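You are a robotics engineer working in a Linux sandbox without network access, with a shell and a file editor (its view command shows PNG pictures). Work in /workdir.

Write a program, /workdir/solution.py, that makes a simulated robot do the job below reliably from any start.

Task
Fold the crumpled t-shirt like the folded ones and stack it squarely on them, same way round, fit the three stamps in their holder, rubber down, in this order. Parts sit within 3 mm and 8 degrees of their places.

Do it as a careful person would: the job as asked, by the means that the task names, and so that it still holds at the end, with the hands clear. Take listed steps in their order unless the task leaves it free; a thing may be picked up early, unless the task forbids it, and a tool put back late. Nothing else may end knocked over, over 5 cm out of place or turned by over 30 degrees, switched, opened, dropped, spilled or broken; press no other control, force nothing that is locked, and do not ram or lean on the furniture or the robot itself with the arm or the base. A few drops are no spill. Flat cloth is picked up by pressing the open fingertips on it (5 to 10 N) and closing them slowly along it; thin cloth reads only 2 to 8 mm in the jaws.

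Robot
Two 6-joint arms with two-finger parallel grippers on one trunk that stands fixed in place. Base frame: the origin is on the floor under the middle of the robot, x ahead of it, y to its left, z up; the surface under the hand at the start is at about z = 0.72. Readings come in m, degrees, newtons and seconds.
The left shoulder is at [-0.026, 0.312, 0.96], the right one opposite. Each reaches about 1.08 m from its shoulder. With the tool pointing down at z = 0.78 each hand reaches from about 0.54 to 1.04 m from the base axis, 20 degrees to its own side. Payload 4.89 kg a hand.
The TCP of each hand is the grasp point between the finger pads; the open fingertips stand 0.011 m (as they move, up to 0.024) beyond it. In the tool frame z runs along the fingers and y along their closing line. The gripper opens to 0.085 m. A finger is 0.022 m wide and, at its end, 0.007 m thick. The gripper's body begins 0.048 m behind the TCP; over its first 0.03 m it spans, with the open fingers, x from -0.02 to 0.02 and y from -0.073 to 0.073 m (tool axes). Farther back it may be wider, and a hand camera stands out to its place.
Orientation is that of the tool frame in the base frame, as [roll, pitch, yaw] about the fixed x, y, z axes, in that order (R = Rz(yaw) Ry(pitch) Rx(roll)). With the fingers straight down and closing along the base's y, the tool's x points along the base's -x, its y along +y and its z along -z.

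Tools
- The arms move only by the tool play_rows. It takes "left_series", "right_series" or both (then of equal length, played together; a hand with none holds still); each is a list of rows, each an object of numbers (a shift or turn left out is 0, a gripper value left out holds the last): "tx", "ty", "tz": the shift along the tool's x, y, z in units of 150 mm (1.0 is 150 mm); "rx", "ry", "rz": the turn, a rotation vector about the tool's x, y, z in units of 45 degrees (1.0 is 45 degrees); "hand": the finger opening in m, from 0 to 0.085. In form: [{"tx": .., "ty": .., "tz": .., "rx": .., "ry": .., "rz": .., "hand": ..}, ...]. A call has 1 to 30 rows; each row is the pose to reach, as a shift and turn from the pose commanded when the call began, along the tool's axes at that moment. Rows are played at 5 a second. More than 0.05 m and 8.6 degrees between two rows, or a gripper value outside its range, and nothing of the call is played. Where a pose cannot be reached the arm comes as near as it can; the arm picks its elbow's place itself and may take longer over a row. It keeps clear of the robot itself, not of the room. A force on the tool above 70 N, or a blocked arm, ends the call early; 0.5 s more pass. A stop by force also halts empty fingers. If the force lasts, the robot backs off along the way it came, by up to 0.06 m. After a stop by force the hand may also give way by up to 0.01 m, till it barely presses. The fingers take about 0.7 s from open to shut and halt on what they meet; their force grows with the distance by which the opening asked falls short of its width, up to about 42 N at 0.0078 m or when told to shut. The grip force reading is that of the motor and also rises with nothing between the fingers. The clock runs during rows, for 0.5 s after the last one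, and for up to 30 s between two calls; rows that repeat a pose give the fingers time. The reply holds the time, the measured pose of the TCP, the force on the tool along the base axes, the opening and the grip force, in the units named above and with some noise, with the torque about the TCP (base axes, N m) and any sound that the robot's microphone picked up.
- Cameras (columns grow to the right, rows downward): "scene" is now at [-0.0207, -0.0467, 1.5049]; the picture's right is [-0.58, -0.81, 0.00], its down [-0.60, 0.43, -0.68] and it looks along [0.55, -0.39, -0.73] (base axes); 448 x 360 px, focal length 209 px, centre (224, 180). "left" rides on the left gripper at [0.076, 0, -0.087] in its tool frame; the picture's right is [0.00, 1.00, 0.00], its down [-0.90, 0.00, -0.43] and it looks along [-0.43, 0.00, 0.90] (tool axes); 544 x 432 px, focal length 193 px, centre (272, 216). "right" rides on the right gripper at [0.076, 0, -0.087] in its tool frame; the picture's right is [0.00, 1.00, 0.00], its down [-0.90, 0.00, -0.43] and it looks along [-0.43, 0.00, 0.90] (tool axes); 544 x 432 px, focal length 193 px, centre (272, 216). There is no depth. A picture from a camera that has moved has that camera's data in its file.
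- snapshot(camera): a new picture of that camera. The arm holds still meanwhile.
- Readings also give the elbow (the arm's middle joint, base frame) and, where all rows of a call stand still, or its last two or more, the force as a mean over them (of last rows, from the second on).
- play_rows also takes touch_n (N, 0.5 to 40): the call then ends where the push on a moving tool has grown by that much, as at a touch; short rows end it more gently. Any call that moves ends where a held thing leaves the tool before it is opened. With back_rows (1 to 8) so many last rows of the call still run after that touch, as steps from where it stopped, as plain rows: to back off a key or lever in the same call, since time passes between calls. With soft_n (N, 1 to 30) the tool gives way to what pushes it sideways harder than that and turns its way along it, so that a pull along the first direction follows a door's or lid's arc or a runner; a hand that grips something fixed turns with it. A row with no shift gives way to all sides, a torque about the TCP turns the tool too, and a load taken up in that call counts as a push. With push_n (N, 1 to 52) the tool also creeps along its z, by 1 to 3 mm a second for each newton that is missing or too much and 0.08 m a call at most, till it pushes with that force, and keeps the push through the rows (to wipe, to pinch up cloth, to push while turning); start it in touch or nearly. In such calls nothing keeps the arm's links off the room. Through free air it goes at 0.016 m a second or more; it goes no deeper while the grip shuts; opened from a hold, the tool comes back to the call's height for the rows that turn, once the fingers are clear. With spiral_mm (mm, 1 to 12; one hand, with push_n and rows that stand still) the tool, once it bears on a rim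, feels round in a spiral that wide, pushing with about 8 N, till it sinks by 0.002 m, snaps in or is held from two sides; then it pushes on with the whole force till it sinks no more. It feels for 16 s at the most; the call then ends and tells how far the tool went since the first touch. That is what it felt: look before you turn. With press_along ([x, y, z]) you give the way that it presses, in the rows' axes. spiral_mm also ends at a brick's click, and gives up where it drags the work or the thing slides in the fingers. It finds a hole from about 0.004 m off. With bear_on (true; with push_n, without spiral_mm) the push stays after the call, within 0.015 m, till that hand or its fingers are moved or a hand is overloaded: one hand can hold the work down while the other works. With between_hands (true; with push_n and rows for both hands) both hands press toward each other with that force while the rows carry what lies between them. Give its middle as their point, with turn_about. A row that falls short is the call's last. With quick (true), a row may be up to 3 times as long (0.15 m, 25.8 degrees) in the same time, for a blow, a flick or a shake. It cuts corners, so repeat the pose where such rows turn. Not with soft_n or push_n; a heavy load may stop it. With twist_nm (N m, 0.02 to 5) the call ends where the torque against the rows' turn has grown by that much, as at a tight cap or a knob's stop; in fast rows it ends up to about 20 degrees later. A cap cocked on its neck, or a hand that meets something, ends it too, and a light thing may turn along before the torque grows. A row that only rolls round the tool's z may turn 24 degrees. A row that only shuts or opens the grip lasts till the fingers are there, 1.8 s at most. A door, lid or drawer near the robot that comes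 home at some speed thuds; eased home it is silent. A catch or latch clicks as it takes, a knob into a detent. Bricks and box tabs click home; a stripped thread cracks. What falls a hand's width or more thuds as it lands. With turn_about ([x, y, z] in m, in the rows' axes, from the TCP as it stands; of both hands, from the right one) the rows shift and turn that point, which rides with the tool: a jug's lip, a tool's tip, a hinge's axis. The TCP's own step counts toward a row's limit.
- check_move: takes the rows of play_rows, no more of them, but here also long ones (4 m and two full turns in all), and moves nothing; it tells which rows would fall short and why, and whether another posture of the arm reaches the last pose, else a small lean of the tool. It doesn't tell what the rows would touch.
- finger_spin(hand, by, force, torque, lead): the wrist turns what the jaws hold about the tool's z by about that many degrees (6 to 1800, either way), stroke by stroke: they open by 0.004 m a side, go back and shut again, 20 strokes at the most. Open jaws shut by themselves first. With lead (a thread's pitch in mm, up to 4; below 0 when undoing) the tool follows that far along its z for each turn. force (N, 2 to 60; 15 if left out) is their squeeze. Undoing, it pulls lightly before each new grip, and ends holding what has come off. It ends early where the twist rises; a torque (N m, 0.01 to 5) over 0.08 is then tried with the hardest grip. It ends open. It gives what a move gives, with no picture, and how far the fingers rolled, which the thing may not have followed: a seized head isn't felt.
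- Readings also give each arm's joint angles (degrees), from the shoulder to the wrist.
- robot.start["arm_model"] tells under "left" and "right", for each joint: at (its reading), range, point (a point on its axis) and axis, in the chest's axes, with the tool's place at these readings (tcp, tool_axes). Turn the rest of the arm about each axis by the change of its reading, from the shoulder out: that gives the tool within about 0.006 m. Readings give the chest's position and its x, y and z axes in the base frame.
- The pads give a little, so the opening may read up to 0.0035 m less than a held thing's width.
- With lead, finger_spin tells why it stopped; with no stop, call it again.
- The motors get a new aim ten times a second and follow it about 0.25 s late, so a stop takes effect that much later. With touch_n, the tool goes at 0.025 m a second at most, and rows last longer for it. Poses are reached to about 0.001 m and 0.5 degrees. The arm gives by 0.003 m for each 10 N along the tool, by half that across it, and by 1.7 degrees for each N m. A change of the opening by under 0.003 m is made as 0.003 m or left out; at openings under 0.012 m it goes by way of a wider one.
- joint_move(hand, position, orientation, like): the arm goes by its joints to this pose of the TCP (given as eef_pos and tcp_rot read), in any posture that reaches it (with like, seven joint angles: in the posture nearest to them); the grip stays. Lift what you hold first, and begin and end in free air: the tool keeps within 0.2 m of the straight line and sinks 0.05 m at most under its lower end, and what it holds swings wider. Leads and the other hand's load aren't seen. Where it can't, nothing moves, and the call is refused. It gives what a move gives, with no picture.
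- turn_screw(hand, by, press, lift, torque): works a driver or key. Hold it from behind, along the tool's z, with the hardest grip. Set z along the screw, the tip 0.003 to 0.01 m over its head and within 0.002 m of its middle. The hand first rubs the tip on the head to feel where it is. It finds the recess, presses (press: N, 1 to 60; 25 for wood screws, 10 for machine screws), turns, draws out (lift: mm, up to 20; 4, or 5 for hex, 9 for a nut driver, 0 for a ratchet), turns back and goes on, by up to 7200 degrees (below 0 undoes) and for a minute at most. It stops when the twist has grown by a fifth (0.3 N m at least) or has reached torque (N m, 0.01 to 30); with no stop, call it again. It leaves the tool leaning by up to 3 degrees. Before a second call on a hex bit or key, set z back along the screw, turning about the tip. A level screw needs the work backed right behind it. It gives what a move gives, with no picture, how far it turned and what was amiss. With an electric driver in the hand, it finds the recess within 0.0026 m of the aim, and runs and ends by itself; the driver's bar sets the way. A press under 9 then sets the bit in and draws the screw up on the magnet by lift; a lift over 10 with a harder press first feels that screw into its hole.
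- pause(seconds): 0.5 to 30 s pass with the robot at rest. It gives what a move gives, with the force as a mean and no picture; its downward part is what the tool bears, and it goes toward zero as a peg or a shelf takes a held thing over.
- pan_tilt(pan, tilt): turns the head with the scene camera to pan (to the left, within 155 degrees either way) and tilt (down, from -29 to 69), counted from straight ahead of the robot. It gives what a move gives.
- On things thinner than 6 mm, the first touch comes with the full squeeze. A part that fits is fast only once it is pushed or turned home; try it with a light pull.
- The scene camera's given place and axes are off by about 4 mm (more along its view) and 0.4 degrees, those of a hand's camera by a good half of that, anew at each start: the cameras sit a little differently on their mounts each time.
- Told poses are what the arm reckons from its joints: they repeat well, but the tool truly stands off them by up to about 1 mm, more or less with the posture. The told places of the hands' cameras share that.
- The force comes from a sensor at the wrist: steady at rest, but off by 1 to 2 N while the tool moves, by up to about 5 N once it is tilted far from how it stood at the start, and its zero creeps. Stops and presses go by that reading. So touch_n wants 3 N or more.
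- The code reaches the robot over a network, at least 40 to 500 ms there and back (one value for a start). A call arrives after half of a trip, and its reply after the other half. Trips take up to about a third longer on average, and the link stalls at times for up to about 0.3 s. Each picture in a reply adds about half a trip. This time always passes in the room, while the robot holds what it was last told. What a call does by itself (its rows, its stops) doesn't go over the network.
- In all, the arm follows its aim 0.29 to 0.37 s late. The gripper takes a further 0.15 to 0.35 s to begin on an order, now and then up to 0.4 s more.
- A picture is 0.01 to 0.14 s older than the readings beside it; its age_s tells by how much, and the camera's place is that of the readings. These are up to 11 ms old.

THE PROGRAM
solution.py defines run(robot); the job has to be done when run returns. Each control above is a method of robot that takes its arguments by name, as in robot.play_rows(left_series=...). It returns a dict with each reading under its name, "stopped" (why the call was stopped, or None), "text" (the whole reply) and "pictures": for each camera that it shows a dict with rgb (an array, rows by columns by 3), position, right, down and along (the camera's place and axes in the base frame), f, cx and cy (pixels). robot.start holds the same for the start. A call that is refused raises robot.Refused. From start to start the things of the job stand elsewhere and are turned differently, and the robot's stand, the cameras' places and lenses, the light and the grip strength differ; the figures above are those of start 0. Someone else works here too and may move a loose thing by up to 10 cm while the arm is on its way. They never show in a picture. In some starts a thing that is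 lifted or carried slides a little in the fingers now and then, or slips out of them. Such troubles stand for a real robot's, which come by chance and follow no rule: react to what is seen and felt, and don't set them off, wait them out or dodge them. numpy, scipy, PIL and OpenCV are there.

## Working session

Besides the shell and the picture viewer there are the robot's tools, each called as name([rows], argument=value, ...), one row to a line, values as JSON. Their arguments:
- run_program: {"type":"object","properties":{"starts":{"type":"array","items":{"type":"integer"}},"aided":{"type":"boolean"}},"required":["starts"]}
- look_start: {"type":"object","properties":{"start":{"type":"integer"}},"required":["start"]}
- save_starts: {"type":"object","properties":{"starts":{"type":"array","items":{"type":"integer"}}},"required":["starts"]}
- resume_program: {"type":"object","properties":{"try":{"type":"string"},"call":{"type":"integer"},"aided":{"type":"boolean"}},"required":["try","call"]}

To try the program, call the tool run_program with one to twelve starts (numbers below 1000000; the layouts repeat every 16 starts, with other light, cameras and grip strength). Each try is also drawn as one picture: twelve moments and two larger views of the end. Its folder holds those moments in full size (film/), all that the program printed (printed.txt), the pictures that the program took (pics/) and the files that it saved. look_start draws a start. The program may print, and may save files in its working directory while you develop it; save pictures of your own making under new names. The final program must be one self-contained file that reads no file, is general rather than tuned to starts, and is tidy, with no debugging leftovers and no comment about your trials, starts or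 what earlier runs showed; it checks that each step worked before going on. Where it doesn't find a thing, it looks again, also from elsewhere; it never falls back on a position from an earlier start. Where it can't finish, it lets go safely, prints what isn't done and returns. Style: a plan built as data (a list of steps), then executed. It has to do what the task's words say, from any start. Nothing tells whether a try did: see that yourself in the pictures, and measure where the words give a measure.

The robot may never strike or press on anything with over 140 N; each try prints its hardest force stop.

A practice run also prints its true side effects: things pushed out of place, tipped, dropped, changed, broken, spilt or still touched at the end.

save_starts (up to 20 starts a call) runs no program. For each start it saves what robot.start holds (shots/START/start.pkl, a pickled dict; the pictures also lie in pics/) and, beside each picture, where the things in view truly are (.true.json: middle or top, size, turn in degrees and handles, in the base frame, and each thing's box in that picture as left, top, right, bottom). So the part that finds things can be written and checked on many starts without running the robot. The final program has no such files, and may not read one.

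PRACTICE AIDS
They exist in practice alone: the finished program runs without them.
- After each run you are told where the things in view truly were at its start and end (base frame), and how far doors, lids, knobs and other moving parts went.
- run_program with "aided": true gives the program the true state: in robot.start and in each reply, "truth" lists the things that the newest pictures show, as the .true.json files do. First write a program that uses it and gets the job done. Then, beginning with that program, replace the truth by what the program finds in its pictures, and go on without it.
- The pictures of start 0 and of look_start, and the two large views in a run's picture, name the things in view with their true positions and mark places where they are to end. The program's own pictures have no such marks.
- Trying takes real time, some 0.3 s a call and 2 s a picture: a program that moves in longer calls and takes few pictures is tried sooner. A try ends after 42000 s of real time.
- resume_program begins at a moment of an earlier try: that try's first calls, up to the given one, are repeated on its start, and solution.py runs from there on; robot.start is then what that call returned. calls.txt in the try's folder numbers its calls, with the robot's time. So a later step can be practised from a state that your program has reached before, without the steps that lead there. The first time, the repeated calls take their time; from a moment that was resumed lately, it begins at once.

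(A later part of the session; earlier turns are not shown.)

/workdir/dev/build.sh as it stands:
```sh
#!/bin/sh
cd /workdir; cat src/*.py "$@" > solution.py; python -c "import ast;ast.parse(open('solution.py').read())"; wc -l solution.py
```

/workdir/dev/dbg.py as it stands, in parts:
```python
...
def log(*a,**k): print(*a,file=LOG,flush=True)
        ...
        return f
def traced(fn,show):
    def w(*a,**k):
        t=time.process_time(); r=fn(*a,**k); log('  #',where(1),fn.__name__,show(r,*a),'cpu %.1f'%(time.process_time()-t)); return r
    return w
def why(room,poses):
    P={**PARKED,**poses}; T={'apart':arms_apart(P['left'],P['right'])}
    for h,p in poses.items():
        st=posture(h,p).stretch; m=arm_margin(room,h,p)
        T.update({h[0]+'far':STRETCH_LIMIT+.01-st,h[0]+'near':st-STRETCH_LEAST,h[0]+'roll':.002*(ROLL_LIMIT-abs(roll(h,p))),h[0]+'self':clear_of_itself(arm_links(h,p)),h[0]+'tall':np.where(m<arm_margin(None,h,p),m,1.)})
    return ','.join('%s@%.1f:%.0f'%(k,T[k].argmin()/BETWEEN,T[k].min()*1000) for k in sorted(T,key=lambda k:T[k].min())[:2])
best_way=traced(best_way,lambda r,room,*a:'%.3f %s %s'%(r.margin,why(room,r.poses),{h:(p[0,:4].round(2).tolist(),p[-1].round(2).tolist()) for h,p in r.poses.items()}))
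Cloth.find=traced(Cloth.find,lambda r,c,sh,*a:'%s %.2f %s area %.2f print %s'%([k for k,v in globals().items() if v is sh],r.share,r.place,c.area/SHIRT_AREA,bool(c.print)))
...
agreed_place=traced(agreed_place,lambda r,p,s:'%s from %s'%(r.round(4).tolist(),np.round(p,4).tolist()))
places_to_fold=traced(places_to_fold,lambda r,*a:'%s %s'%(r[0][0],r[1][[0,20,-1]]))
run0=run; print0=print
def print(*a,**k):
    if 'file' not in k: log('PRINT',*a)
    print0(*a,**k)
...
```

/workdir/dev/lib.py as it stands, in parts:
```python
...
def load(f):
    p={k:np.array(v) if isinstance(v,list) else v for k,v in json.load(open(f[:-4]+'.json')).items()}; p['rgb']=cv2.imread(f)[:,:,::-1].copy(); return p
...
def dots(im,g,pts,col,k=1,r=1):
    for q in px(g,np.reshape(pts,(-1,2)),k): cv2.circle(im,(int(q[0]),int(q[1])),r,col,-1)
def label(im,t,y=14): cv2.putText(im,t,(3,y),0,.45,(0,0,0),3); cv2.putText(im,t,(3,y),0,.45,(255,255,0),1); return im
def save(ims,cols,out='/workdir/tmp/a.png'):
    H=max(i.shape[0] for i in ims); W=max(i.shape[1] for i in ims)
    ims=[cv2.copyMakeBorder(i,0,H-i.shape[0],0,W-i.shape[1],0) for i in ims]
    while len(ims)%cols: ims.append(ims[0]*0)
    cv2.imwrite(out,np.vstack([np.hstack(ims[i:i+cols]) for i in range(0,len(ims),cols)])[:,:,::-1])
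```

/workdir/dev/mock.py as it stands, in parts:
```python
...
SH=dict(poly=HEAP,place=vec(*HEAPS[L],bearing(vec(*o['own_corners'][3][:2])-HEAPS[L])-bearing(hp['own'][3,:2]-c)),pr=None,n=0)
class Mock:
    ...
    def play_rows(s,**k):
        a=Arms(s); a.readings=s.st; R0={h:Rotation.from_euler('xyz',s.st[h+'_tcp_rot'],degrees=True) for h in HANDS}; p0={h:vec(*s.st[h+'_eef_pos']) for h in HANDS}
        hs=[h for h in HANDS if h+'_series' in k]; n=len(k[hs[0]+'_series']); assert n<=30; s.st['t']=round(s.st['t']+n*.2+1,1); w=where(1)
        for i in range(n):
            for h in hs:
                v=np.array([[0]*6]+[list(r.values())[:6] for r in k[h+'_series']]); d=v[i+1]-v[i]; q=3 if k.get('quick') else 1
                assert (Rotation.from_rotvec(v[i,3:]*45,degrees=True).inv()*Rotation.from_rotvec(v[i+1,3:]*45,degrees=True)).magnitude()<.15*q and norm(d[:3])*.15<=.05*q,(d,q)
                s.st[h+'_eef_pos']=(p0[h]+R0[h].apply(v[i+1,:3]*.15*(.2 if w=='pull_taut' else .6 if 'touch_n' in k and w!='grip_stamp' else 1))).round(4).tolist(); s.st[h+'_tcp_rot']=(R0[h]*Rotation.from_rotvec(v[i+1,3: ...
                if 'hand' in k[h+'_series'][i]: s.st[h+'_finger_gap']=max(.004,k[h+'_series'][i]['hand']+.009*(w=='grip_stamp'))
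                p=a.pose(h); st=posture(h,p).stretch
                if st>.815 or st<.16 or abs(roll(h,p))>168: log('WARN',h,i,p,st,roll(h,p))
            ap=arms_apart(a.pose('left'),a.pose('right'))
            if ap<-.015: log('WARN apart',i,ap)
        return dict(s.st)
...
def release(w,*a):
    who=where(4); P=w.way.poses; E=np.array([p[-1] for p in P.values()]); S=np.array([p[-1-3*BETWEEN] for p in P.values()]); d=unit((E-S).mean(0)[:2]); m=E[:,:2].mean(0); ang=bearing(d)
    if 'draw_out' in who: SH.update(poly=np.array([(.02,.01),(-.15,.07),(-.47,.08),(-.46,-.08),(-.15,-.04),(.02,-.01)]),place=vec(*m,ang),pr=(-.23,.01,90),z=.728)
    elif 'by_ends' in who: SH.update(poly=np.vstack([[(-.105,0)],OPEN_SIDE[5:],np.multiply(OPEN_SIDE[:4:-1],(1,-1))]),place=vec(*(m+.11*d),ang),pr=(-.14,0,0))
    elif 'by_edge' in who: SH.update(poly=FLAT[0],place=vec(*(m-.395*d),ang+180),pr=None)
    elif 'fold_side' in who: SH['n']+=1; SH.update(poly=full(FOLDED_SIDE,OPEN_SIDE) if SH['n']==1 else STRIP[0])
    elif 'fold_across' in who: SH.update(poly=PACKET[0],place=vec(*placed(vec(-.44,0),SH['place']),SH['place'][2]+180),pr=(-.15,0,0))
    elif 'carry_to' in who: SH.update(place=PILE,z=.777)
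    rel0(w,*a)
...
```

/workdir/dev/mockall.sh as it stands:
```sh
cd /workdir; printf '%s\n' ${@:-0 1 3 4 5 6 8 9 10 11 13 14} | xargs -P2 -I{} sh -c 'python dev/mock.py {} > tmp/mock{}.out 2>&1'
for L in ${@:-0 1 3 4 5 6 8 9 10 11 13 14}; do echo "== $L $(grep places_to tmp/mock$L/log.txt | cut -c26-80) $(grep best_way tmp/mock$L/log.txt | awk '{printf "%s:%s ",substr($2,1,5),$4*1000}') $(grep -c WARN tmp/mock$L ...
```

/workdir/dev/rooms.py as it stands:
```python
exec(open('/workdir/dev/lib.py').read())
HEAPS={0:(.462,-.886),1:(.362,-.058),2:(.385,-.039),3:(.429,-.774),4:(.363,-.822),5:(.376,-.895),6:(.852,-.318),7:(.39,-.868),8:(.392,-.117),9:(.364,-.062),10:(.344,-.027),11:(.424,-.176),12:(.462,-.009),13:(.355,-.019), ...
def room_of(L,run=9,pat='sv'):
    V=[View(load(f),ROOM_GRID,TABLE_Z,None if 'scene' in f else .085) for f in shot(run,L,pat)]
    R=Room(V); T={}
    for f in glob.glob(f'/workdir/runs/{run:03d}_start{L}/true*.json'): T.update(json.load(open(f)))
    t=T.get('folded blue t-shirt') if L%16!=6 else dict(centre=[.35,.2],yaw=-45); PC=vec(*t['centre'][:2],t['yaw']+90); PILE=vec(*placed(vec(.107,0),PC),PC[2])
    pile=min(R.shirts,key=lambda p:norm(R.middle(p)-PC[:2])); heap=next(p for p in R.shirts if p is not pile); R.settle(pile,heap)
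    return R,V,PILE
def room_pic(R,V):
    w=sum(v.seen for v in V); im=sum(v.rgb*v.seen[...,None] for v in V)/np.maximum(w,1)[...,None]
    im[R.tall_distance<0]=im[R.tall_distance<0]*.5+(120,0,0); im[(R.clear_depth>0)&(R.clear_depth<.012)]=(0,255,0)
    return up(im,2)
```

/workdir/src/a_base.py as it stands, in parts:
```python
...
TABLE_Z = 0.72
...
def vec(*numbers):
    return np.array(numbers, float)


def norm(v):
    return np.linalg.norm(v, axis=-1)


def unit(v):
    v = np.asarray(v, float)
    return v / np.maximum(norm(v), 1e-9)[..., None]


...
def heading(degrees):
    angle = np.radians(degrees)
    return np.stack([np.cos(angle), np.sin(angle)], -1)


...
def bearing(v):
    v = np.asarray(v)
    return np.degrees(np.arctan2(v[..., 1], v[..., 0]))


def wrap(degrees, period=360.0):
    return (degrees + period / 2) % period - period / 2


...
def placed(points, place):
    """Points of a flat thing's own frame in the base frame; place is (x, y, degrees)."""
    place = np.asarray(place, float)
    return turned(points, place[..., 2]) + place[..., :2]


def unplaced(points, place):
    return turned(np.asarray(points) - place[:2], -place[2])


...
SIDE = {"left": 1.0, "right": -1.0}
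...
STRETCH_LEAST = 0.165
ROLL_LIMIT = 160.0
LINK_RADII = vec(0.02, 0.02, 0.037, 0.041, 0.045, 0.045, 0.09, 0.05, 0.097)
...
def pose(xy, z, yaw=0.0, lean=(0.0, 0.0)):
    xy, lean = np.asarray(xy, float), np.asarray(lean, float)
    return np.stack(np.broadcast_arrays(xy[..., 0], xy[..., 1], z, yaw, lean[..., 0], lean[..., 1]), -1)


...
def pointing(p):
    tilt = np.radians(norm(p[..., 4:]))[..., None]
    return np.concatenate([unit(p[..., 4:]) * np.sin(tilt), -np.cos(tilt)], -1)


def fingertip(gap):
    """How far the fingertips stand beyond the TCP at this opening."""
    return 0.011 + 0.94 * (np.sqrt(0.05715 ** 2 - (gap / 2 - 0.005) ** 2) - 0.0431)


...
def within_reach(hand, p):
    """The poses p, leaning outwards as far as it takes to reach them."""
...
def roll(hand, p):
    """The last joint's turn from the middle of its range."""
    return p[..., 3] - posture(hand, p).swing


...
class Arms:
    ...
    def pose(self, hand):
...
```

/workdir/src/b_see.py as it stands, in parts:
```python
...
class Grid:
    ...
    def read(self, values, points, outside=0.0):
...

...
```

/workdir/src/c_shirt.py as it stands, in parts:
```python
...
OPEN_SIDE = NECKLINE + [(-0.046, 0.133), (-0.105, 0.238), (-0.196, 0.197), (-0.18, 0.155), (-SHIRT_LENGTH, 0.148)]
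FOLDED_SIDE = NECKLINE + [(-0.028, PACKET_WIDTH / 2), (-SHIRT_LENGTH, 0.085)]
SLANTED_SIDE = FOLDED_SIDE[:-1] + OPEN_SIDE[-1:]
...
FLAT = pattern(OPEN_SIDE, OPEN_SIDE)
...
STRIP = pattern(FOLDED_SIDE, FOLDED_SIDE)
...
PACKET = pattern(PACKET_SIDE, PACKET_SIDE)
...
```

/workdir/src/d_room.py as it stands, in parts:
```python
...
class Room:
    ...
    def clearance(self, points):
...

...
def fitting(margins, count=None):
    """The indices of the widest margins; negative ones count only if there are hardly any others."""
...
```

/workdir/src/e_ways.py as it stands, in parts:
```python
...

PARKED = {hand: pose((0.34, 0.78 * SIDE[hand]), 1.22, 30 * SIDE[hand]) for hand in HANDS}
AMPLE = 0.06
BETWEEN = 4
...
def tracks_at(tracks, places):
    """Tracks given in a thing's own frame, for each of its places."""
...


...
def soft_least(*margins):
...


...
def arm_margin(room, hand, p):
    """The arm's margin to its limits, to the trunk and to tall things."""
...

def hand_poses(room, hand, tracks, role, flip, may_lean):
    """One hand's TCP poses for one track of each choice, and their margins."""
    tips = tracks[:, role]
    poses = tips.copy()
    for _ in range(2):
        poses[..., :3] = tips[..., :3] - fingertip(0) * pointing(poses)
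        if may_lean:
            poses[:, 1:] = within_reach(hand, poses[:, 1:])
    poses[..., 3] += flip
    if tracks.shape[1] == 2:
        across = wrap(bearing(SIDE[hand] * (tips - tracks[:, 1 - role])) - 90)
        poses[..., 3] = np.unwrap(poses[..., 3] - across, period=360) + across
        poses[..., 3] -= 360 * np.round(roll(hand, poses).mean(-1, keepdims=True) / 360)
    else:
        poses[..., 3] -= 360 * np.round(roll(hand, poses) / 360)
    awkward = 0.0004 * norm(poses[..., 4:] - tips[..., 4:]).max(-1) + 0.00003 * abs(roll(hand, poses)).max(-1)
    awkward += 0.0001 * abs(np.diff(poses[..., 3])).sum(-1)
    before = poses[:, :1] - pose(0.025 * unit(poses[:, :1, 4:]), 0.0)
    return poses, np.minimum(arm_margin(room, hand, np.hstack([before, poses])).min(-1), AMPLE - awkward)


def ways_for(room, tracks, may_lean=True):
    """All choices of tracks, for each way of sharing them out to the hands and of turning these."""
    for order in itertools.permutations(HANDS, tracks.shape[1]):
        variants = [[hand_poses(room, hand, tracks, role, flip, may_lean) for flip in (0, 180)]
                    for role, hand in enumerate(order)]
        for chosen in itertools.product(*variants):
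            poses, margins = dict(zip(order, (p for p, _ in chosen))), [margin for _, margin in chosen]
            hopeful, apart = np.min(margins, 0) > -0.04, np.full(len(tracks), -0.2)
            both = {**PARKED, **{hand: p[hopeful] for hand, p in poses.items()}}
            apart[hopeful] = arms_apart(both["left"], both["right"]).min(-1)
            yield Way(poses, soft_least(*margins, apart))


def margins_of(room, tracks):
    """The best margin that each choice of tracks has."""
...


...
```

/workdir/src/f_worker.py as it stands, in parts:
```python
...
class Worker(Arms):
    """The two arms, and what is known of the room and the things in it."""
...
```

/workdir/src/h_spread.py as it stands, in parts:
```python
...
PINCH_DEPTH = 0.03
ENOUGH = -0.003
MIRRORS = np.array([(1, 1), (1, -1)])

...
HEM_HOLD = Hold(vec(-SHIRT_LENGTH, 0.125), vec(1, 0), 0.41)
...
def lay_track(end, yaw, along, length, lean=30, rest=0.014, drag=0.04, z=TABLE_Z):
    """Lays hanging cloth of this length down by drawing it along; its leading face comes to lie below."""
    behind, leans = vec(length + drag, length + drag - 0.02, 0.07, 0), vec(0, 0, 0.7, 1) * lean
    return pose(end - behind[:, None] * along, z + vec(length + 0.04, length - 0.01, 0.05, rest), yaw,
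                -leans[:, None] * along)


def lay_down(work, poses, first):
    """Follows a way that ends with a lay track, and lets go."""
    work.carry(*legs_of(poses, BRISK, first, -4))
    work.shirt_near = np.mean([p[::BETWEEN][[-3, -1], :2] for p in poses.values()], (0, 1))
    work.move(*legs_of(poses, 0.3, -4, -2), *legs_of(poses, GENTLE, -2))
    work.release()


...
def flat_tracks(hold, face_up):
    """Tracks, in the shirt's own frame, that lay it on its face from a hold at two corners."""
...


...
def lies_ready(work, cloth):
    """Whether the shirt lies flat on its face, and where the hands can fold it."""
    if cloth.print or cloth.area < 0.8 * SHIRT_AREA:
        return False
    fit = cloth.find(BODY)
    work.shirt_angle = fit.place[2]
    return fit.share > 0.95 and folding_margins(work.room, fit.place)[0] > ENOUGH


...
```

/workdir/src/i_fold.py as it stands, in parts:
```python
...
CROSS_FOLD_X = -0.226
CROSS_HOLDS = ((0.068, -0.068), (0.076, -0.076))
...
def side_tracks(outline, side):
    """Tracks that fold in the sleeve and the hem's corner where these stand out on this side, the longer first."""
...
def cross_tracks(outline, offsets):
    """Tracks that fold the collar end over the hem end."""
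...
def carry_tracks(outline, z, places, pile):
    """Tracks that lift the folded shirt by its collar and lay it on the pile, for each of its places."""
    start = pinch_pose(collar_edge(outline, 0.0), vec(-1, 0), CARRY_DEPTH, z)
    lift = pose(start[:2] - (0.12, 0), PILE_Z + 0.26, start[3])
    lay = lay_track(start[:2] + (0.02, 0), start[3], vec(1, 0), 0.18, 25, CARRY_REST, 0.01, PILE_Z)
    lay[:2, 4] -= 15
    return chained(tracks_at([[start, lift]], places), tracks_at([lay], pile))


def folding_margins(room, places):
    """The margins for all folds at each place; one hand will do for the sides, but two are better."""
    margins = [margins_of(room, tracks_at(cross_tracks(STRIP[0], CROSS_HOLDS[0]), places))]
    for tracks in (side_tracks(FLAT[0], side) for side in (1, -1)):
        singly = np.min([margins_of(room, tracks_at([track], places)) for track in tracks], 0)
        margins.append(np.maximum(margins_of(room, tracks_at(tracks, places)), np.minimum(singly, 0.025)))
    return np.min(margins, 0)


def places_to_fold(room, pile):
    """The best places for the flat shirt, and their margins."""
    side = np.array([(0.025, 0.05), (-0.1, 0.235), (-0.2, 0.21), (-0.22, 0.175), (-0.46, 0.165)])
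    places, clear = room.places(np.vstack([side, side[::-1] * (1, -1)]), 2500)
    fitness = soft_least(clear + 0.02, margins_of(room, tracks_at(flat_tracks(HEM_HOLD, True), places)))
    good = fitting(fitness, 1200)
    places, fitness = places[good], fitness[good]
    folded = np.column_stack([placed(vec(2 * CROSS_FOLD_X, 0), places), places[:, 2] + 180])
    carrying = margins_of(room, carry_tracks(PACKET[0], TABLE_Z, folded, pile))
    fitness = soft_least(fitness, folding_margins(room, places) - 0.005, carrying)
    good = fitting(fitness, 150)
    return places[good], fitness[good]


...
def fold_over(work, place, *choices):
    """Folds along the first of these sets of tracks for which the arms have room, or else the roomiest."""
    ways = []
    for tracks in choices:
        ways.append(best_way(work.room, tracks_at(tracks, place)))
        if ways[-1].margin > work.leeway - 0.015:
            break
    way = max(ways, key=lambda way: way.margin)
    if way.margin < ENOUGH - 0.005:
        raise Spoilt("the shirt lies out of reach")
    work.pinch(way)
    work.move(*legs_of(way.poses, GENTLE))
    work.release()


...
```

```bash
cd /workdir; python - <<'E'
import pickle
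s=pickle.load(open('shots/1/start.pkl','rb'))
print([ (j['at'],j['range']) for j in s['arm_model']['left']['joints']] if 'joints' in s['arm_model']['left'] else s['arm_model']['left'])
E
python - <<'E'
s=open('/workdir/src/e_ways.py').read()
old=s[s.index('def hand_poses'):s.index('def ways_for')]
new='''def hand_poses(room, hand, tracks, role, flip, dodge):
    """One hand's TCP poses for one track of each choice, and their margins; a dodge is added to its lean."""
    tips = tracks[:, role]
    poses = tips.copy()
    poses[:, 1:, 4:] += 0 if dodge is None else dodge
    for _ in range(2):
        poses[..., :3] = tips[..., :3] - fingertip(0) * pointing(poses)
        if dodge is not None:
            poses[:, 1:] = within_reach(hand, poses[:, 1:])
    poses[..., 3] += flip
    if tracks.shape[1] == 2:
        across = wrap(bearing(SIDE[hand] * (tips - tracks[:, 1 - role])) - 90)
        poses[..., 3] = np.unwrap(poses[..., 3] - across, period=360) + across
        poses[..., 3] -= 360 * np.round(roll(hand, poses).mean(-1, keepdims=True) / 360)
    else:
        poses[..., 3] -= 360 * np.round(roll(hand, poses) / 360)
    awkward = 0.0004 * norm(poses[..., 4:] - tips[..., 4:]).max(-1) + 0.00003 * abs(roll(hand, poses)).max(-1)
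    awkward += 0.0001 * abs(np.diff(poses[..., 3])).sum(-1)
    before = poses[:, :1] - pose(0.025 * unit(poses[:, :1, 4:]), 0.0)
    return poses, np.minimum(arm_margin(room, hand, np.hstack([before, poses])).min(-1), AMPLE - awkward)


def dodging_poses(room, hand, tracks, role, flip):
    """The same, with the hand leaning out of the way after the pinch where room is tight."""
    poses, margins = hand_poses(room, hand, tracks, role, flip, vec(0, 0))
    tight = np.flatnonzero((-0.08 < margins) & (margins < 0.02))
    tight = tight[arm_margin(room, hand, poses[tight, 0]) > margins[tight] + 0.008]
    for dodge in 18 * heading(np.arange(0, 360, 90)) if len(tight) else ():
        leaning, gains = hand_poses(room, hand, tracks[tight], role, flip, dodge)
        better = gains > margins[tight] + 0.005
        poses[tight[better]], margins[tight[better]] = leaning[better], np.minimum(gains[better], 0.025)
    return poses, margins


'''
s=s.replace(old,new)
s=s.replace('''        variants = [[hand_poses(room, hand, tracks, role, flip, may_lean) for flip in (0, 180)]
                    for role, hand in enumerate(order)]
''','''        variants = [[dodging_poses(room, hand, tracks, role, flip) if may_lean else
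                     hand_poses(room, hand, tracks, role, flip, None) for flip in (0, 180)]
                    for role, hand in enumerate(order)]
''')
open('/workdir/src/e_ways.py','w').write(s)
s=open('/workdir/src/h_spread.py').read()
s=s.replace('''    behind, leans = vec(length + drag, length + drag - 0.02, 0.07, 0), vec(0, 0, 0.7, 1) * lean
    return pose(end - behind[:, None] * along, z + vec(length + 0.04, length - 0.01, 0.05, rest), yaw,
                -leans[:, None] * along)
''','''    behind = vec(length + drag, length + drag - 0.02, (length + drag + 0.05) / 2, 0.07, 0)
    heights = vec(length + 0.04, length - 0.01, length / 2 + 0.02, 0.05, rest)
    return pose(end - behind[:, None] * along, z + heights, yaw, np.outer(vec(0, 0, 0.35, 0.7, 1), -lean * along))
''').replace('first, -4))','first, -5))').replace('0.3, -4, -2)','0.3, -5, -2)').replace('[[-3, -1], :2]','[[-4, -1], :2]')
open('/workdir/src/h_spread.py','w').write(s)
s=open('/workdir/src/i_fold.py').read()
s=s.replace("lay[:2, 4] -= 15","lay[:3, 4] = -15")
s=s.replace('''    side = np.array([(0.025, 0.05), (-0.1, 0.235), (-0.2, 0.21), (-0.22, 0.175), (-0.46, 0.165)])
''','''    side = np.array([(0.01, 0.05), (-0.1, 0.22), (-0.19, 0.195), (-0.2, 0.155), (-0.435, 0.15)])
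''').replace("soft_least(clear + 0.02, margins_of(room, tracks_at(flat_tracks(HEM_HOLD, True), places)))","soft_least(clear + 0.012, margins_of(room, tracks_at(flat_tracks(HEM_HOLD, True), places)))")
s=s.replace("good = fitting(fitness, 1200)","good = np.argsort(-fitness)[:700]")
open('/workdir/src/i_fold.py','w').write(s)
E
cat > tmp/t.py <<'E'
exec(open('/workdir/dev/rooms.py').read())
s=open('dev/dbg.py').read(); exec(s[s.index('def why'):s.index('best_way=traced')])
ims=[]
for L in [0,1,4,6,8,9,10,13,14]:
    R,V,PILE=room_of(L); t=time.time()
    places,fit=places_to_fold(R,PILE); t=time.time()-t
    print(L,len(places),fit[[0,len(fit)//2,-1]],'angles',dict(Counter(places[:40,2].astype(int).tolist())),'t %.1f'%t)
    pl=places[0]; out=[]; folded = np.append(placed(vec(2 * CROSS_FOLD_X, 0), pl), pl[2] + 180)
    for n,tr in dict(lay=tracks_at(flat_tracks(HEM_HOLD, True),pl),cross=tracks_at(cross_tracks(STRIP[0], CROSS_HOLDS[0]),pl),slp=tracks_at(side_tracks(FLAT[0],1)[:1],pl),slm=tracks_at(side_tracks(FLAT[0],-1)[:1],pl),p2=tracks_at(side_tracks(FLAT[0],1),pl),m2=tracks_at(side_tracks(FLAT[0],-1),pl),carry=carry_tracks(PACKET[0], TABLE_Z, folded, PILE)).items():
        w=best_way(R,tr); out.append(n+' '+why(R,w.poses).split(',')[0])
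    print('   ',pl.round(2),'clear %.0f'%(1000*R.clearance(placed(FLAT[0],pl)).min()),' '.join(out))
    im=room_pic(R,V)
    for i,col in ((len(places)//2,(0,0,255)),(min(10,len(places)-1),(255,128,0)),(0,(255,255,0))): dots(im,R.grid,placed(FLAT[0],places[i]),col,2)
    ims.append(label(im,str(L)))
save(ims,3)
E
python tmp/t.py
```

```text
{'at': [-44.2, -6.14, 0.0, 106.92, 100.78, 89.98, -44.17], 'range': [[-170.0, 170.0], [-95.0, 112.0], [0.0, 0.0], [2.0, 164.0], [-66.0, 273.0], [-170.0, 170.0], [-175.0, 175.0]], 'point': [[0.06, 0.42, 0.0], [0.1562, 0.3211, 0.0], [0.1562, 0.3211, 0.0], [0.0323, 0.3833, 0.4226], [0.3084, 0.6518, 0.3492], [0.3969, 0.5607, 0.3492], [0.4686, 0.6304, 0.2492]], 'axis': [[0.0, 0.0, -1.0], [-0.6972, 0.7169, 0.0], [0.0, 0.0, 0.0], [-0.6972, 0.7169, 0.0], [0.6972, -0.7169, 0.0], [0.7169, 0.6972, 0.0], [-0.0002, 0.0002, 1.0]], 'slides': [False, False, False, False, False, False, False], 'tcp': [0.4687, 0.6304, 0.1072], 'tool_axes': [[-1.0, -0.0005, -0.0002], [-0.0005, 1.0, -0.0002], [0.0002, -0.0002, -1.0]]}
0 41 [0.0116 0.0055 0.0002] angles {-150: 8, -140: 12, -170: 4, -160: 10, -130: 4, -120: 2} t 8.6
    [   0.4     0.18 -150.  ] clear 26 lay rfar@3.0:41 cross rfar@2.0:26 slp lnear@4.0:84 slm lnear@0.0:45 p2 rfar@4.0:47 m2 rfar@0.0:11 carry lself@3.5:59
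1 73 [ 0.0032 -0.0035 -0.0067] angles {-160: 20, -120: 4, -170: 11, -130: 3, -150: 1, -140: 1} t 11.8
    [   0.3    0.1 -160. ] clear 59 lay rtall@4.0:26 cross rtall@4.0:26 slp lnear@4.0:45 slm apart@0.0:6 p2 rself@4.0:37 m2 rself@0.0:21 carry lself@2.0:39
4 21 [ 0.0078  0.0023 -0.0022] angles {-150: 7, -160: 7, -130: 3, -140: 4} t 8.6
    [   0.4     0.21 -150.  ] clear 10 lay rfar@2.0:34 cross rfar@2.0:28 slp lnear@4.0:80 slm lnear@0.0:47 p2 rfar@4.0:41 m2 rfar@0.0:-20 carry lself@3.5:66
6 4 [-0.0076 -0.0121 -0.017 ] angles {120: 4} t 6.8
    [  0.59   0.13 120.  ] clear -1 lay lfar@2.0:45 cross apart@0.0:1 slp ltall@4.0:76 slm ltall@0.0:30 p2 rfar@4.0:76 m2 ltall@0.0:30 carry rself@4.2:40
8 32 [ 0.0082  0.0014 -0.0012] angles {-150: 12, -170: 4, -160: 14, -180: 2} t 9.9
    [   0.32   -0.06 -150.  ] clear 26 lay rfar@3.0:36 cross rtall@4.0:27 slp ltall@0.0:35 slm lnear@0.0:57 p2 rtall@0.0:35 m2 rself@0.0:32 carry lroll@2.0:37
9 24 [-0.0205 -0.0267 -0.0304] angles {-150: 14, -140: 6, -160: 3, -100: 1} t 6.8
    [   0.3     0.05 -150.  ] clear 1 lay rtall@4.0:-13 cross rtall@4.0:5 slp ltall@0.0:16 slm apart@0.0:-9 p2 rtall@0.0:16 m2 rself@0.0:5 carry lroll@1.0:57
10 53 [-0.0127 -0.0188 -0.0226] angles {-160: 21, -170: 13, -120: 4, -110: 1, -180: 1} t 10.3
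    [   0.28    0.1  -160.  ] clear 29 lay rtall@4.0:9 cross rtall@4.0:19 slp ltall@0.0:20 slm apart@0.0:-7 p2 rtall@0.0:10 m2 rself@0.0:13 carry ltall@6.0:-4
13 27 [-0.0186 -0.0253 -0.0286] angles {-150: 17, -140: 8, -100: 1, -160: 1} t 7.1
    [   0.3    0.1 -150. ] clear 2 lay rtall@3.8:-0 cross apart@1.0:-4 slp lnear@4.0:12 slm apart@0.0:-31 p2 rtall@0.0:21 m2 rself@0.0:-0 carry lroll@1.0:67
14 50 [-0.0021 -0.0084 -0.0121] angles {-170: 12, -160: 19, -150: 6, -180: 2, -120: 1} t 9.1
    [   0.27    0.09 -170.  ] clear 7 lay rtall@4.0:14 cross rtall@4.0:28 slp lnear@4.0:62 slm apart@0.0:29 p2 rself@4.0:42 m2 rself@0.0:30 carry lroll@2.0:44
```

```bash
cd /workdir; sed -i 's/PARKED = {hand: pose((0.34, 0.78 \* SIDE\[hand\]), 1.22, 30 \* SIDE\[hand\])/PARKED = {hand: pose((0.17, 0.79 * SIDE[hand]), 1.2, 45 * SIDE[hand])/; s/for dodge in 18 \* heading(np.arange(0, 360, 90)) if len(tight) else ():/for dodge in DODGES if len(tight) else ():/; s/^AMPLE = 0.06/DODGES = np.vstack([lean * heading(np.arange(0, 360, 90)) for lean in (16, 32)])\nAMPLE = 0.06/' src/e_ways.py; sed -i 's/ROLL_LIMIT = 160.0/ROLL_LIMIT = 163.0/' src/a_base.py; python tmp/t.py
```

```text
0 44 [0.0116 0.0054 0.0002] angles {-150: 8, -140: 12, -170: 4, -160: 10, -130: 4, -120: 2} t 11.1
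    [   0.4     0.18 -150.  ] clear 26 lay rfar@3.0:41 cross rfar@2.0:26 slp lnear@4.0:84 slm lnear@0.0:45 p2 rfar@4.0:47 m2 rfar@0.0:11 carry lself@3.5:59
1 83 [ 0.0036 -0.003  -0.0062] angles {-160: 14, -120: 3, -170: 17, -130: 3, -180: 2, -150: 1} t 15.8
    [   0.32    0.05 -160.  ] clear 46 lay rtall@4.0:25 cross rfar@3.0:30 slp ltall@0.0:34 slm rself@0.0:33 p2 rtall@0.0:34 m2 rself@0.0:33 carry lself@2.0:39
4 22 [ 0.0078  0.0009 -0.0022] angles {-150: 7, -160: 8, -130: 3, -140: 4} t 10.8
    [   0.4     0.21 -150.  ] clear 10 lay rfar@2.0:34 cross rfar@2.0:28 slp lnear@4.0:80 slm lnear@0.0:47 p2 rfar@4.0:41 m2 rfar@0.0:-20 carry lself@3.5:66
6 4 [-0.0077 -0.0121 -0.017 ] angles {120: 4} t 8.6
    [  0.59   0.13 120.  ] clear -1 lay lfar@2.0:45 cross apart@0.0:1 slp ltall@4.0:76 slm lroll@4.0:18 p2 rfar@4.0:76 m2 ltall@0.0:30 carry rself@4.2:40
8 74 [ 0.0072  0.0015 -0.0027] angles {-150: 9, -170: 19, -160: 8, -180: 4} t 13.0
    [   0.32   -0.08 -150.  ] clear 32 lay apart@3.5:30 cross rfar@4.0:25 slp ltall@0.0:35 slm lnear@0.0:69 p2 rtall@0.0:35 m2 rself@0.0:36 carry lself@2.0:38
9 8 [-0.0122 -0.0186 -0.0201] angles {-150: 7, -160: 1} t 9.8
    [   0.3     0.05 -150.  ] clear 1 lay rtall@4.0:14 cross ltall@4.0:22 slp ltall@0.0:16 slm rself@0.0:5 p2 rtall@0.0:16 m2 rself@0.0:5 carry lroll@1.0:63
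10 39 [-0.0054 -0.0107 -0.0153] angles {-170: 22, -160: 17} t 15.1
    [   0.29    0.14 -170.  ] clear 42 lay rtall@4.0:15 cross rtall@3.5:8 slp ltall@0.0:48 slm rtall@4.0:28 p2 rtall@0.2:27 m2 rtall@4.0:28 carry lself@3.8:8
13 24 [-0.0113 -0.019  -0.0211] angles {-160: 9, -150: 13, -140: 2} t 11.8
    [   0.32    0.16 -160.  ] clear 13 lay rtall@4.0:-2 cross rtall@4.0:15 slp lnear@4.0:37 slm apart@0.0:10 p2 rtall@0.0:22 m2 rself@0.0:28 carry ltall@0.0:93
14 44 [ 0.0002 -0.0048 -0.0095] angles {-160: 9, -170: 24, -180: 4, -150: 2, -120: 1} t 14.7
    [   0.3    0.  -160. ] clear 23 lay rtall@4.0:16 cross rtall@3.8:20 slp ltall@0.0:29 slm rself@0.0:32 p2 rtall@0.0:29 m2 rself@0.0:32 carry lroll@0.0:80
```

```bash
cd /workdir; python - <<'E'
s=open('src/i_fold.py').read()
s=s.replace('def folding_margins(room, places):','def folding_margins(room, places, outline):').replace("for tracks in (side_tracks(FLAT[0], side) for side in (1, -1)):","for tracks in filter(None, (side_tracks(outline, side) for side in (1, -1))):").replace("folding_margins(room, places) - 0.005","folding_margins(room, places, FLAT[0]) - 0.005")
s=s.replace("way.margin < ENOUGH - 0.005:","way.margin < BARELY:")
open('src/i_fold.py','w').write(s)
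s=open('src/h_spread.py').read()
s=s.replace("folding_margins(work.room, fit.place)[0] > ENOUGH","folding_margins(work.room, fit.place, unplaced(cloth.outline, fit.place)) > BARELY").replace("ENOUGH = -0.003\n","ENOUGH, BARELY = -0.003, -0.008\n")
open('src/h_spread.py','w').write(s)
s=open('dev/mock.py').read()
s=s.replace("elif 'by_edge' in who:","elif 'lay_flat' in who:")
s=s.replace("SH['n']+=1; SH.update(poly=full(FOLDED_SIDE,OPEN_SIDE) if SH['n']==1 else STRIP[0])","SH['n']+=len(P); SH.update(poly=[0,full(SLANTED_SIDE,OPEN_SIDE),full(FOLDED_SIDE,OPEN_SIDE),full(FOLDED_SIDE,SLANTED_SIDE),STRIP[0],STRIP[0]][SH['n']])")
s=s.replace("S=np.array([p[-1-3*BETWEEN] for p in P.values()])","S=np.array([p[-1-4*BETWEEN] for p in P.values()])").replace("if ap<-.015","if ap<-.005")
s=s.replace("                if st>.815","                if arm_margin(ROOM,h,p)<-.008: log('WARN margin',h,i,p,arm_margin(ROOM,h,p),arm_margin(None,h,p))\n                if st>.815")
open('dev/mock.py','w').write(s)
s=open('dev/dbg.py').read()
s=s.replace("def traced","Worker_check=Worker.check_cloth_unmoved\ndef traced",1)
s=s.replace("run0=run;","folding_margins=traced(folding_margins,lambda r,*a:'%.3f'%r.max())\nrun0=run;")
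open('dev/dbg.py','w').write(s)
E
cat dev/mockall.sh; sh dev/build.sh dev/dbg.py; time sh dev/mockall.sh 2>&1 | tail -40
```

```text
cd /workdir; printf '%s\n' ${@:-0 1 3 4 5 6 8 9 10 11 13 14} | xargs -P2 -I{} sh -c 'python dev/mock.py {} > tmp/mock{}.out 2>&1'
for L in ${@:-0 1 3 4 5 6 8 9 10 11 13 14}; do echo "== $L $(grep places_to tmp/mock$L/log.txt | cut -c26-80) $(grep best_way tmp/mock$L/log.txt | awk '{printf "%s:%s ",substr($2,1,5),$4*1000}') $(grep -c WARN tmp/mock$L/log.txt)W t=$(grep -o ' t [0-9.]*' tmp/mock$L/log.txt | tail -1)"; grep -E 'PRINT|Error' tmp/mock$L/log.txt | grep -v 'All steps' | uniq | head -4 | cut -c1-150; done
1692 solution.py
== 0 g_margins 0.023 cpu 6.6
 [   0.396    0.178 -150.   ] [0.012 0.006 0.   ] cpu 1 draw_:23 by_en:56 lay_f:28 fold_:48 fold_:13 fold_:29 carry:59 way_t:105 way_t:118 way_t:109  0W t= t 271.4
== 1 g_margins 0.016 cpu 9.3
 [   0.316    0.051 -160.   ] [ 0.004 -0.001 -0.006] cp draw_:49 by_en:37 lay_f:-67 draw_:42 by_en:39 lay_f:32 fold_:-90 fold_:29 fold_:-22 fold_:59 fold_:12 fold_:23 carry:28 way_t:116 way_t:119 way_t:104  0W t= t 315.4
== 3 g_margins 0.025 cpu 6.3
 [   0.364    0.195 -160.   ] [0.013 0.006 0.   ] cpu 1 draw_:22 by_en:59 lay_f:27 fold_:35 fold_:-8 fold_:60 fold_:16 fold_:30 carry:61 way_t:123 way_t:91 way_t:75  1W t= t 279.4
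== 4 g_margins 0.021 cpu 6.5
 [   0.396    0.21  -150.   ] [ 0.008 -0.002 -0.002] cp draw_:14 by_en:30 lay_f:34 fold_:42 fold_:-19 fold_:48 fold_:-7 fold_:82 fold_:33 carry:66 way_t:135 way_t:111 way_t:62  1W t= t 277.8
== 5 g_margins 0.025 cpu 7.4
 [   0.396    0.162 -150.   ] [0.012 0.004 0.   ] cpu 1 draw_:22 by_en:30 lay_f:35 fold_:41 fold_:-24 fold_:63 fold_:8 fold_:23 carry:60 way_t:78 way_t:89 way_t:66  9W t= t 281.8
== 6 g_margins 0.000 cpu 6.6
aces_to_fold(room, work.pile)
(places_to_fold,lambda r,*a:'%s %s'%(r[0][0],r[1][[0,20  0W t= t 11.4
IndexError: index 20 is out of bounds for axis 0 with size 4
== 8 g_margins 0.021 cpu 9.1
 [   0.316   -0.078 -150.   ] [ 0.007  0.003 -0.003] cp draw_:73 by_en:38 lay_f:27 fold_:44 fold_:30 fold_:27 carry:39 way_t:124 way_t:116 way_t:73  0W t= t 251.4
== 9 g_margins 0.006 cpu 7.8
aces_to_fold(room, work.pile)
(places_to_fold,lambda r,*a:'%s %s'%(r[0][0],r[1][[0,20  0W t= t 12.2
IndexError: index 20 is out of bounds for axis 0 with size 8
== 10 g_margins 0.013 cpu 9.0
 [   0.291    0.135 -170.   ] [-0.005 -0.011 -0.015] cp draw_:43 by_en:18 lay_f:-87 draw_:50 by_en:18 lay_f:-87 draw_:50 by_en:18 lay_f:-87 draw_:50 by_en:18 lay_f:-87 draw_:50 by_en:18 lay_f:-87 draw_:50 by_en:18 lay_f:-87 draw_:50 by_en:18 lay_f:-87 draw_:50 by_en:18 lay_f:-87 draw_:50 by_en:18 lay_f:-87 draw_:50 by_en:18 lay_f:-87 draw_:50 by_en:18 lay_f:-87 draw_:50 by_en:18 lay_f:-87 draw_:50 by_en:18 lay_f:-87 draw_:50 by_en:18 lay_f:-87 draw_:50 by_en:18 lay_f:-87 draw_:50 by_en:18 lay_f:-87 draw_:50 by_en:18 lay_f:-87 draw_:50 by_en:18 lay_f:-87 draw_:50 by_en:18 lay_f:-87 draw_:50 by_en:18 lay_f:-87 draw_:50 by_en:18 lay_f:-87 draw_:50 by_en:18 lay_f:-87 draw_:50 by_en:18 lay_f:-87 draw_:50 by_en:18 lay_f:-87 draw_:50 by_en:18 lay_f:-87 draw_:50 by_en:18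 lay_f:-87 draw_:50 by_en:18 lay_f:-87 draw_:50 by_en:18 lay_f:-87 draw_:50 by_en:18 lay_f:-87 draw_:50 by_en:18 lay_f:-87 draw_:50 by_en:18 lay_f:-87 draw_:50 by_en:18 lay_f:-87 draw_:50 by_en:18 lay_f:-87 draw_:50 by_en:18 lay_f:-87 draw_:50 by_en:18 lay_f:-87 draw_:50 by_en:18 lay_f:-87 draw_:50 by_en:18 lay_f:-87 draw_:50 by_en:18 lay_f:-87 draw_:50 by_en:18 lay_f:-87 draw_:50 by_en:18 lay_f:-87 draw_:50 by_en:18 lay_f:-87 draw_:50 by_en:18 lay_f:-87 draw_:50 by_en:18 lay_f:-87 draw_:50 by_en:18 lay_f:-87 draw_:50 by_en:18 lay_f:-87 draw_:50 by_en:18 lay_f:-87 draw_:50 by_en:18 lay_f:-87 draw_:50 by_en:18 way_t:-52 way_t:-52 way_t:-52 way_t:-52 way_t:-52 way_t:-52 way_t:-53 way_t:-53 way_t:-53 way_t:-53 way_t:-53 way_t:-53 way_t:-52 way_t:-52 way_t:-52 way_t:-52 way_t:-52 way_t:-52  261W t= t 2334.4
PRINT spread the shirt out on its face: the shirt will not lie flat
PRINT fit the square stamp: the square stamp is out of reach
PRINT fit the round stamp: the round stamp is out of reach
PRINT fit the oblong stamp: the oblong stamp is out of reach
== 11 g_margins 0.023 cpu 8.1
 [   0.316   -0.094 -150.   ] [ 0.008  0.004 -0.002] cp draw_:69 by_en:61 lay_f:30 fold_:-95 fold_:33 fold_:19 fold_:55 fold_:15 carry:37 way_t:126 way_t:89 way_t:106  0W t= t 269.0
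== 13 g_margins 0.006 cpu 8.4
 [   0.316    0.163 -160.   ] [-0.011 -0.021 -0.021] cp draw_:52 by_en:28 lay_f:10 fold_:14 fold_:5 fold_:-4 fold_:22 carry:64 way_t:99 way_t:86 way_t:73  0W t= t 262.0
== 14 g_margins 0.016 cpu 9.2
 [   0.3      0.003 -160.   ] [ 0.    -0.005 -0.01 ] cp draw_:71 by_en:38 lay_f:-3 draw_:83 by_en:38 lay_f:-3 draw_:83 by_en:38 lay_f:-3 draw_:83 by_en:38 lay_f:-3 draw_:83 by_en:38 lay_f:-3 draw_:83 by_en:38 lay_f:-3 draw_:83 by_en:38 lay_f:-3 draw_:83 by_en:38 lay_f:-3 draw_:83 by_en:38 lay_f:-3 draw_:83 by_en:38 lay_f:-3 draw_:83 by_en:38 lay_f:-3 draw_:83 by_en:38 lay_f:-3 draw_:83 by_en:38 lay_f:-3 draw_:83 by_en:38 lay_f:-3 draw_:83 by_en:38 lay_f:-3 draw_:83 by_en:38 lay_f:-3 draw_:83 by_en:38 lay_f:-3 draw_:83 by_en:38 lay_f:-3 draw_:83 by_en:38 lay_f:-3 draw_:83 by_en:38 lay_f:-3 draw_:83 by_en:38 lay_f:-3 draw_:83 by_en:38 lay_f:-3 draw_:83 by_en:38 lay_f:-3 draw_:83 by_en:34 lay_f:-3 draw_:83 by_en:38 lay_f:-3 draw_:83 by_en:38 lay_f:-3 draw_:83 by_en:38 lay_f:-3 draw_:83 by_en:38 lay_f:-3 draw_:83 by_en:38 lay_f:-3 draw_:83 by_en:38 lay_f:-3 draw_:83 by_en:38 lay_f:-3 draw_:83 by_en:34 lay_f:-3 draw_:83 by_en:38 lay_f:-3 draw_:83 by_en:38 lay_f:-3 draw_:83 by_en:38 lay_f:-3 draw_:83 by_en:38 lay_f:-3 draw_:83 by_en:38 lay_f:-3 draw_:83 by_en:38 lay_f:-3 draw_:83 by_en:38 lay_f:-3 draw_:83 by_en:38 lay_f:-3 draw_:83 by_en:38 lay_f:-3 draw_:83 by_en:38 lay_f:-3 draw_:83 by_en:38 lay_f:-3 draw_:83 by_en:38 lay_f:-3 draw_:83 by_en:38 lay_f:-3 draw_:83 by_en:38 lay_f:-3 draw_:83 by_en:38 lay_f:-3 draw_:83 by_en:38 way_t:87 way_t:90 way_t:74  0W t= t 2307.6
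PRINT spread the shirt out on its face: the shirt will not lie flat
PRINT Not done: spread the shirt out on its face; fold in one side; fold in the other side; fold the collar end over; stack the shirt on the pile
real	8m57.540s
user	16m36.623s
sys	0m13.075s
```

```bash
cd /workdir; sed -i "s/r\[1\]\[\[0,20,-1\]\]/r[1][[0,-1]]/" dev/dbg.py; cat > dev/mockall.sh <<'E'
cd /workdir; printf '%s\n' ${@:-0 1 3 4 5 6 8 9 10 11 13 14} | xargs -P2 -I{} sh -c 'timeout 130 python dev/mock.py {} > tmp/mock{}.out 2>&1'
for L in ${@:-0 1 3 4 5 6 8 9 10 11 13 14}; do echo "== $L $(grep best_way tmp/mock$L/log.txt | head -16| awk '{printf "%s:%s ",substr($2,1,5),$4*1000}') $(grep -c WARN tmp/mock$L/log.txt)W $(grep -o ' t [0-9.]*' tmp/mock$L/log.txt | tail -1)"; grep -E 'PRINT|Error' tmp/mock$L/log.txt | grep -v 'All steps' | uniq | head -3 | cut -c1-150; done
E
for L in 1 10 14 13 8; do grep best_way tmp/mock$L/log.txt | sed -n 2,3p | cut -c1-330; done; grep WARN tmp/mock5/log.txt | head -4; grep -h -A1 WARN tmp/mock[345]/log.txt | grep -v WARN | cut -c1-60;  grep "way_to" tmp/mock10/log.txt | head -1
```

```text
  # by_ends best_way 0.037 rroll@1.0:37,rself@6.0:43 {'right': ([0.32, -0.17, 0.75, 144.12], [0.27, 0.23, 0.75, 110.0, -32.0, 0.0]), 'left': ([0.45, 0.25, 0.75, -6.5], [0.64, 0.37, 0.76, -70.0, 0.0, 0.0])} cpu 1.6
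  # lay_flat best_way -0.067 apart@4.5:-67,ltall@6.0:3 {'right': ([0.43, -0.01, 0.75, 19.8], [0.54, 0.37, 0.76, -30.0, 8.46, 12.42]), 'left': ([0.67, 0.07, 0.75, 19.8], [0.76, 0.26, 0.75, -30.0, 17.0, -25.98])} cpu 0.6
  # by_ends best_way 0.018 ltall@3.5:18,rself@6.0:27 {'right': ([0.3, -0.01, 0.75, -44.94], [0.25, 0.22, 0.75, -70.0, -32.0, 0.0]), 'left': ([0.5, 0.37, 0.75, -16.61], [0.62, 0.36, 0.76, -70.0, 0.0, 0.0])} cpu 1.9
  # lay_flat best_way -0.087 apart@6.0:-87,rroll@0.0:-11 {'right': ([0.42, -0.03, 0.75, 199.97], [0.65, 0.27, 0.76, 100.0, -10.15, 17.68]), 'left': ([0.65, 0.06, 0.75, 19.97], [0.68, 0.03, 0.76, -80.0, 2.46, -5.21])} cpu 0.4
  # by_ends best_way 0.038 rnear@0.0:38,ltall@6.0:40 {'left': ([0.47, 0.2, 0.75, -4.43], [0.74, 0.03, 0.76, -60.0, 0.0, 0.0]), 'right': ([0.33, -0.22, 0.75, -36.68], [0.39, -0.18, 0.76, -60.0, 0.0, 0.0])} cpu 1.6
  # lay_flat best_way -0.003 apart@1.2:-3,rtall@6.0:27 {'left': ([0.53, 0.24, 0.75, -149.69], [0.56, 0.25, 0.75, -60.0, -25.98, -15.0]), 'right': ([0.31, 0.11, 0.75, 30.31], [0.67, 0.04, 0.75, 120.0, -5.94, -32.05])} cpu 0.3
  # by_ends best_way 0.028 ltall@5.0:28,rroll@1.0:33 {'left': ([0.47, 0.22, 0.75, -5.64], [0.78, 0.09, 0.75, -80.0, 32.0, 0.0]), 'right': ([0.33, -0.2, 0.75, 143.77], [0.4, 0.02, 0.76, 100.0, -16.0, 0.0])} cpu 1.6
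  # lay_flat best_way 0.010 rtall@6.0:10,apart@0.8:19 {'left': ([0.66, 0.36, 0.75, 11.37], [0.59, 0.37, 0.75, 120.0, -25.98, -31.0]), 'right': ([0.41, 0.31, 0.75, 11.37], [0.7, 0.15, 0.76, 120.0, 7.79, -17.26])} cpu 0.3
  # by_ends best_way 0.038 rnear@0.0:38,rtall@6.0:52 {'left': ([0.43, 0.16, 0.75, 2.85], [0.77, 0.08, 0.76, -40.0, 0.0, 0.0]), 'right': ([0.37, -0.28, 0.75, -25.84], [0.5, -0.23, 0.76, -40.0, 0.0, 0.0])} cpu 1.5
  # lay_flat best_way 0.027 rfar@6.0:27,rtall@5.0:46 {'left': ([0.5, 0.21, 0.75, -129.94], [0.59, 0.23, 0.75, -60.0, -25.98, -15.0]), 'right': ([0.34, 0.02, 0.75, 50.06], [0.71, 0.02, 0.76, 120.0, -13.56, -22.59])} cpu 0.5
WARN margin right 17 [ 0.499  0.384  0.797 19.446  0.999 -2.829] -0.008858443603163568 -0.008858443603163568
WARN right 17 [ 0.499  0.384  0.797 19.446  0.999 -2.829] 0.8188584436031636 -34.15171995475623
WARN right 0 [ 0.499  0.384  0.788 19.446  0.999 -2.829] 0.8179627898135268 -34.1517199547562
WARN right 1 [ 0.499  0.384  0.771 19.446  0.999 -2.829] 0.8166199167438546 -34.1517199547562
26 look left=22 right=22 real 0 t 39.4  l [0.5007, 0.3418, 1
--
26 look left=20 right=20 real 0 t 39.4  l [0.5161, 0.3728, 1
--
64 pinch left=18 right=18 real 0 t 123.0  l [0.7056, 0.4773,
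65 pinch left=4 right=4 real 0 t 124.8  l [0.7056, 0.4773, 0
--
67 pinch left=8 right=8 push_=6 real 0 t 127.4  l [0.7123, 0
  # way_to_pocket best_way -0.052 ltall@4.0:-52,lroll@2.0:238 {'left': ([0.61, 0.46, 0.76, 41.9], [0.56, 0.73, 0.76, 1.01, 0.0, 0.0])} cpu 0.1
```

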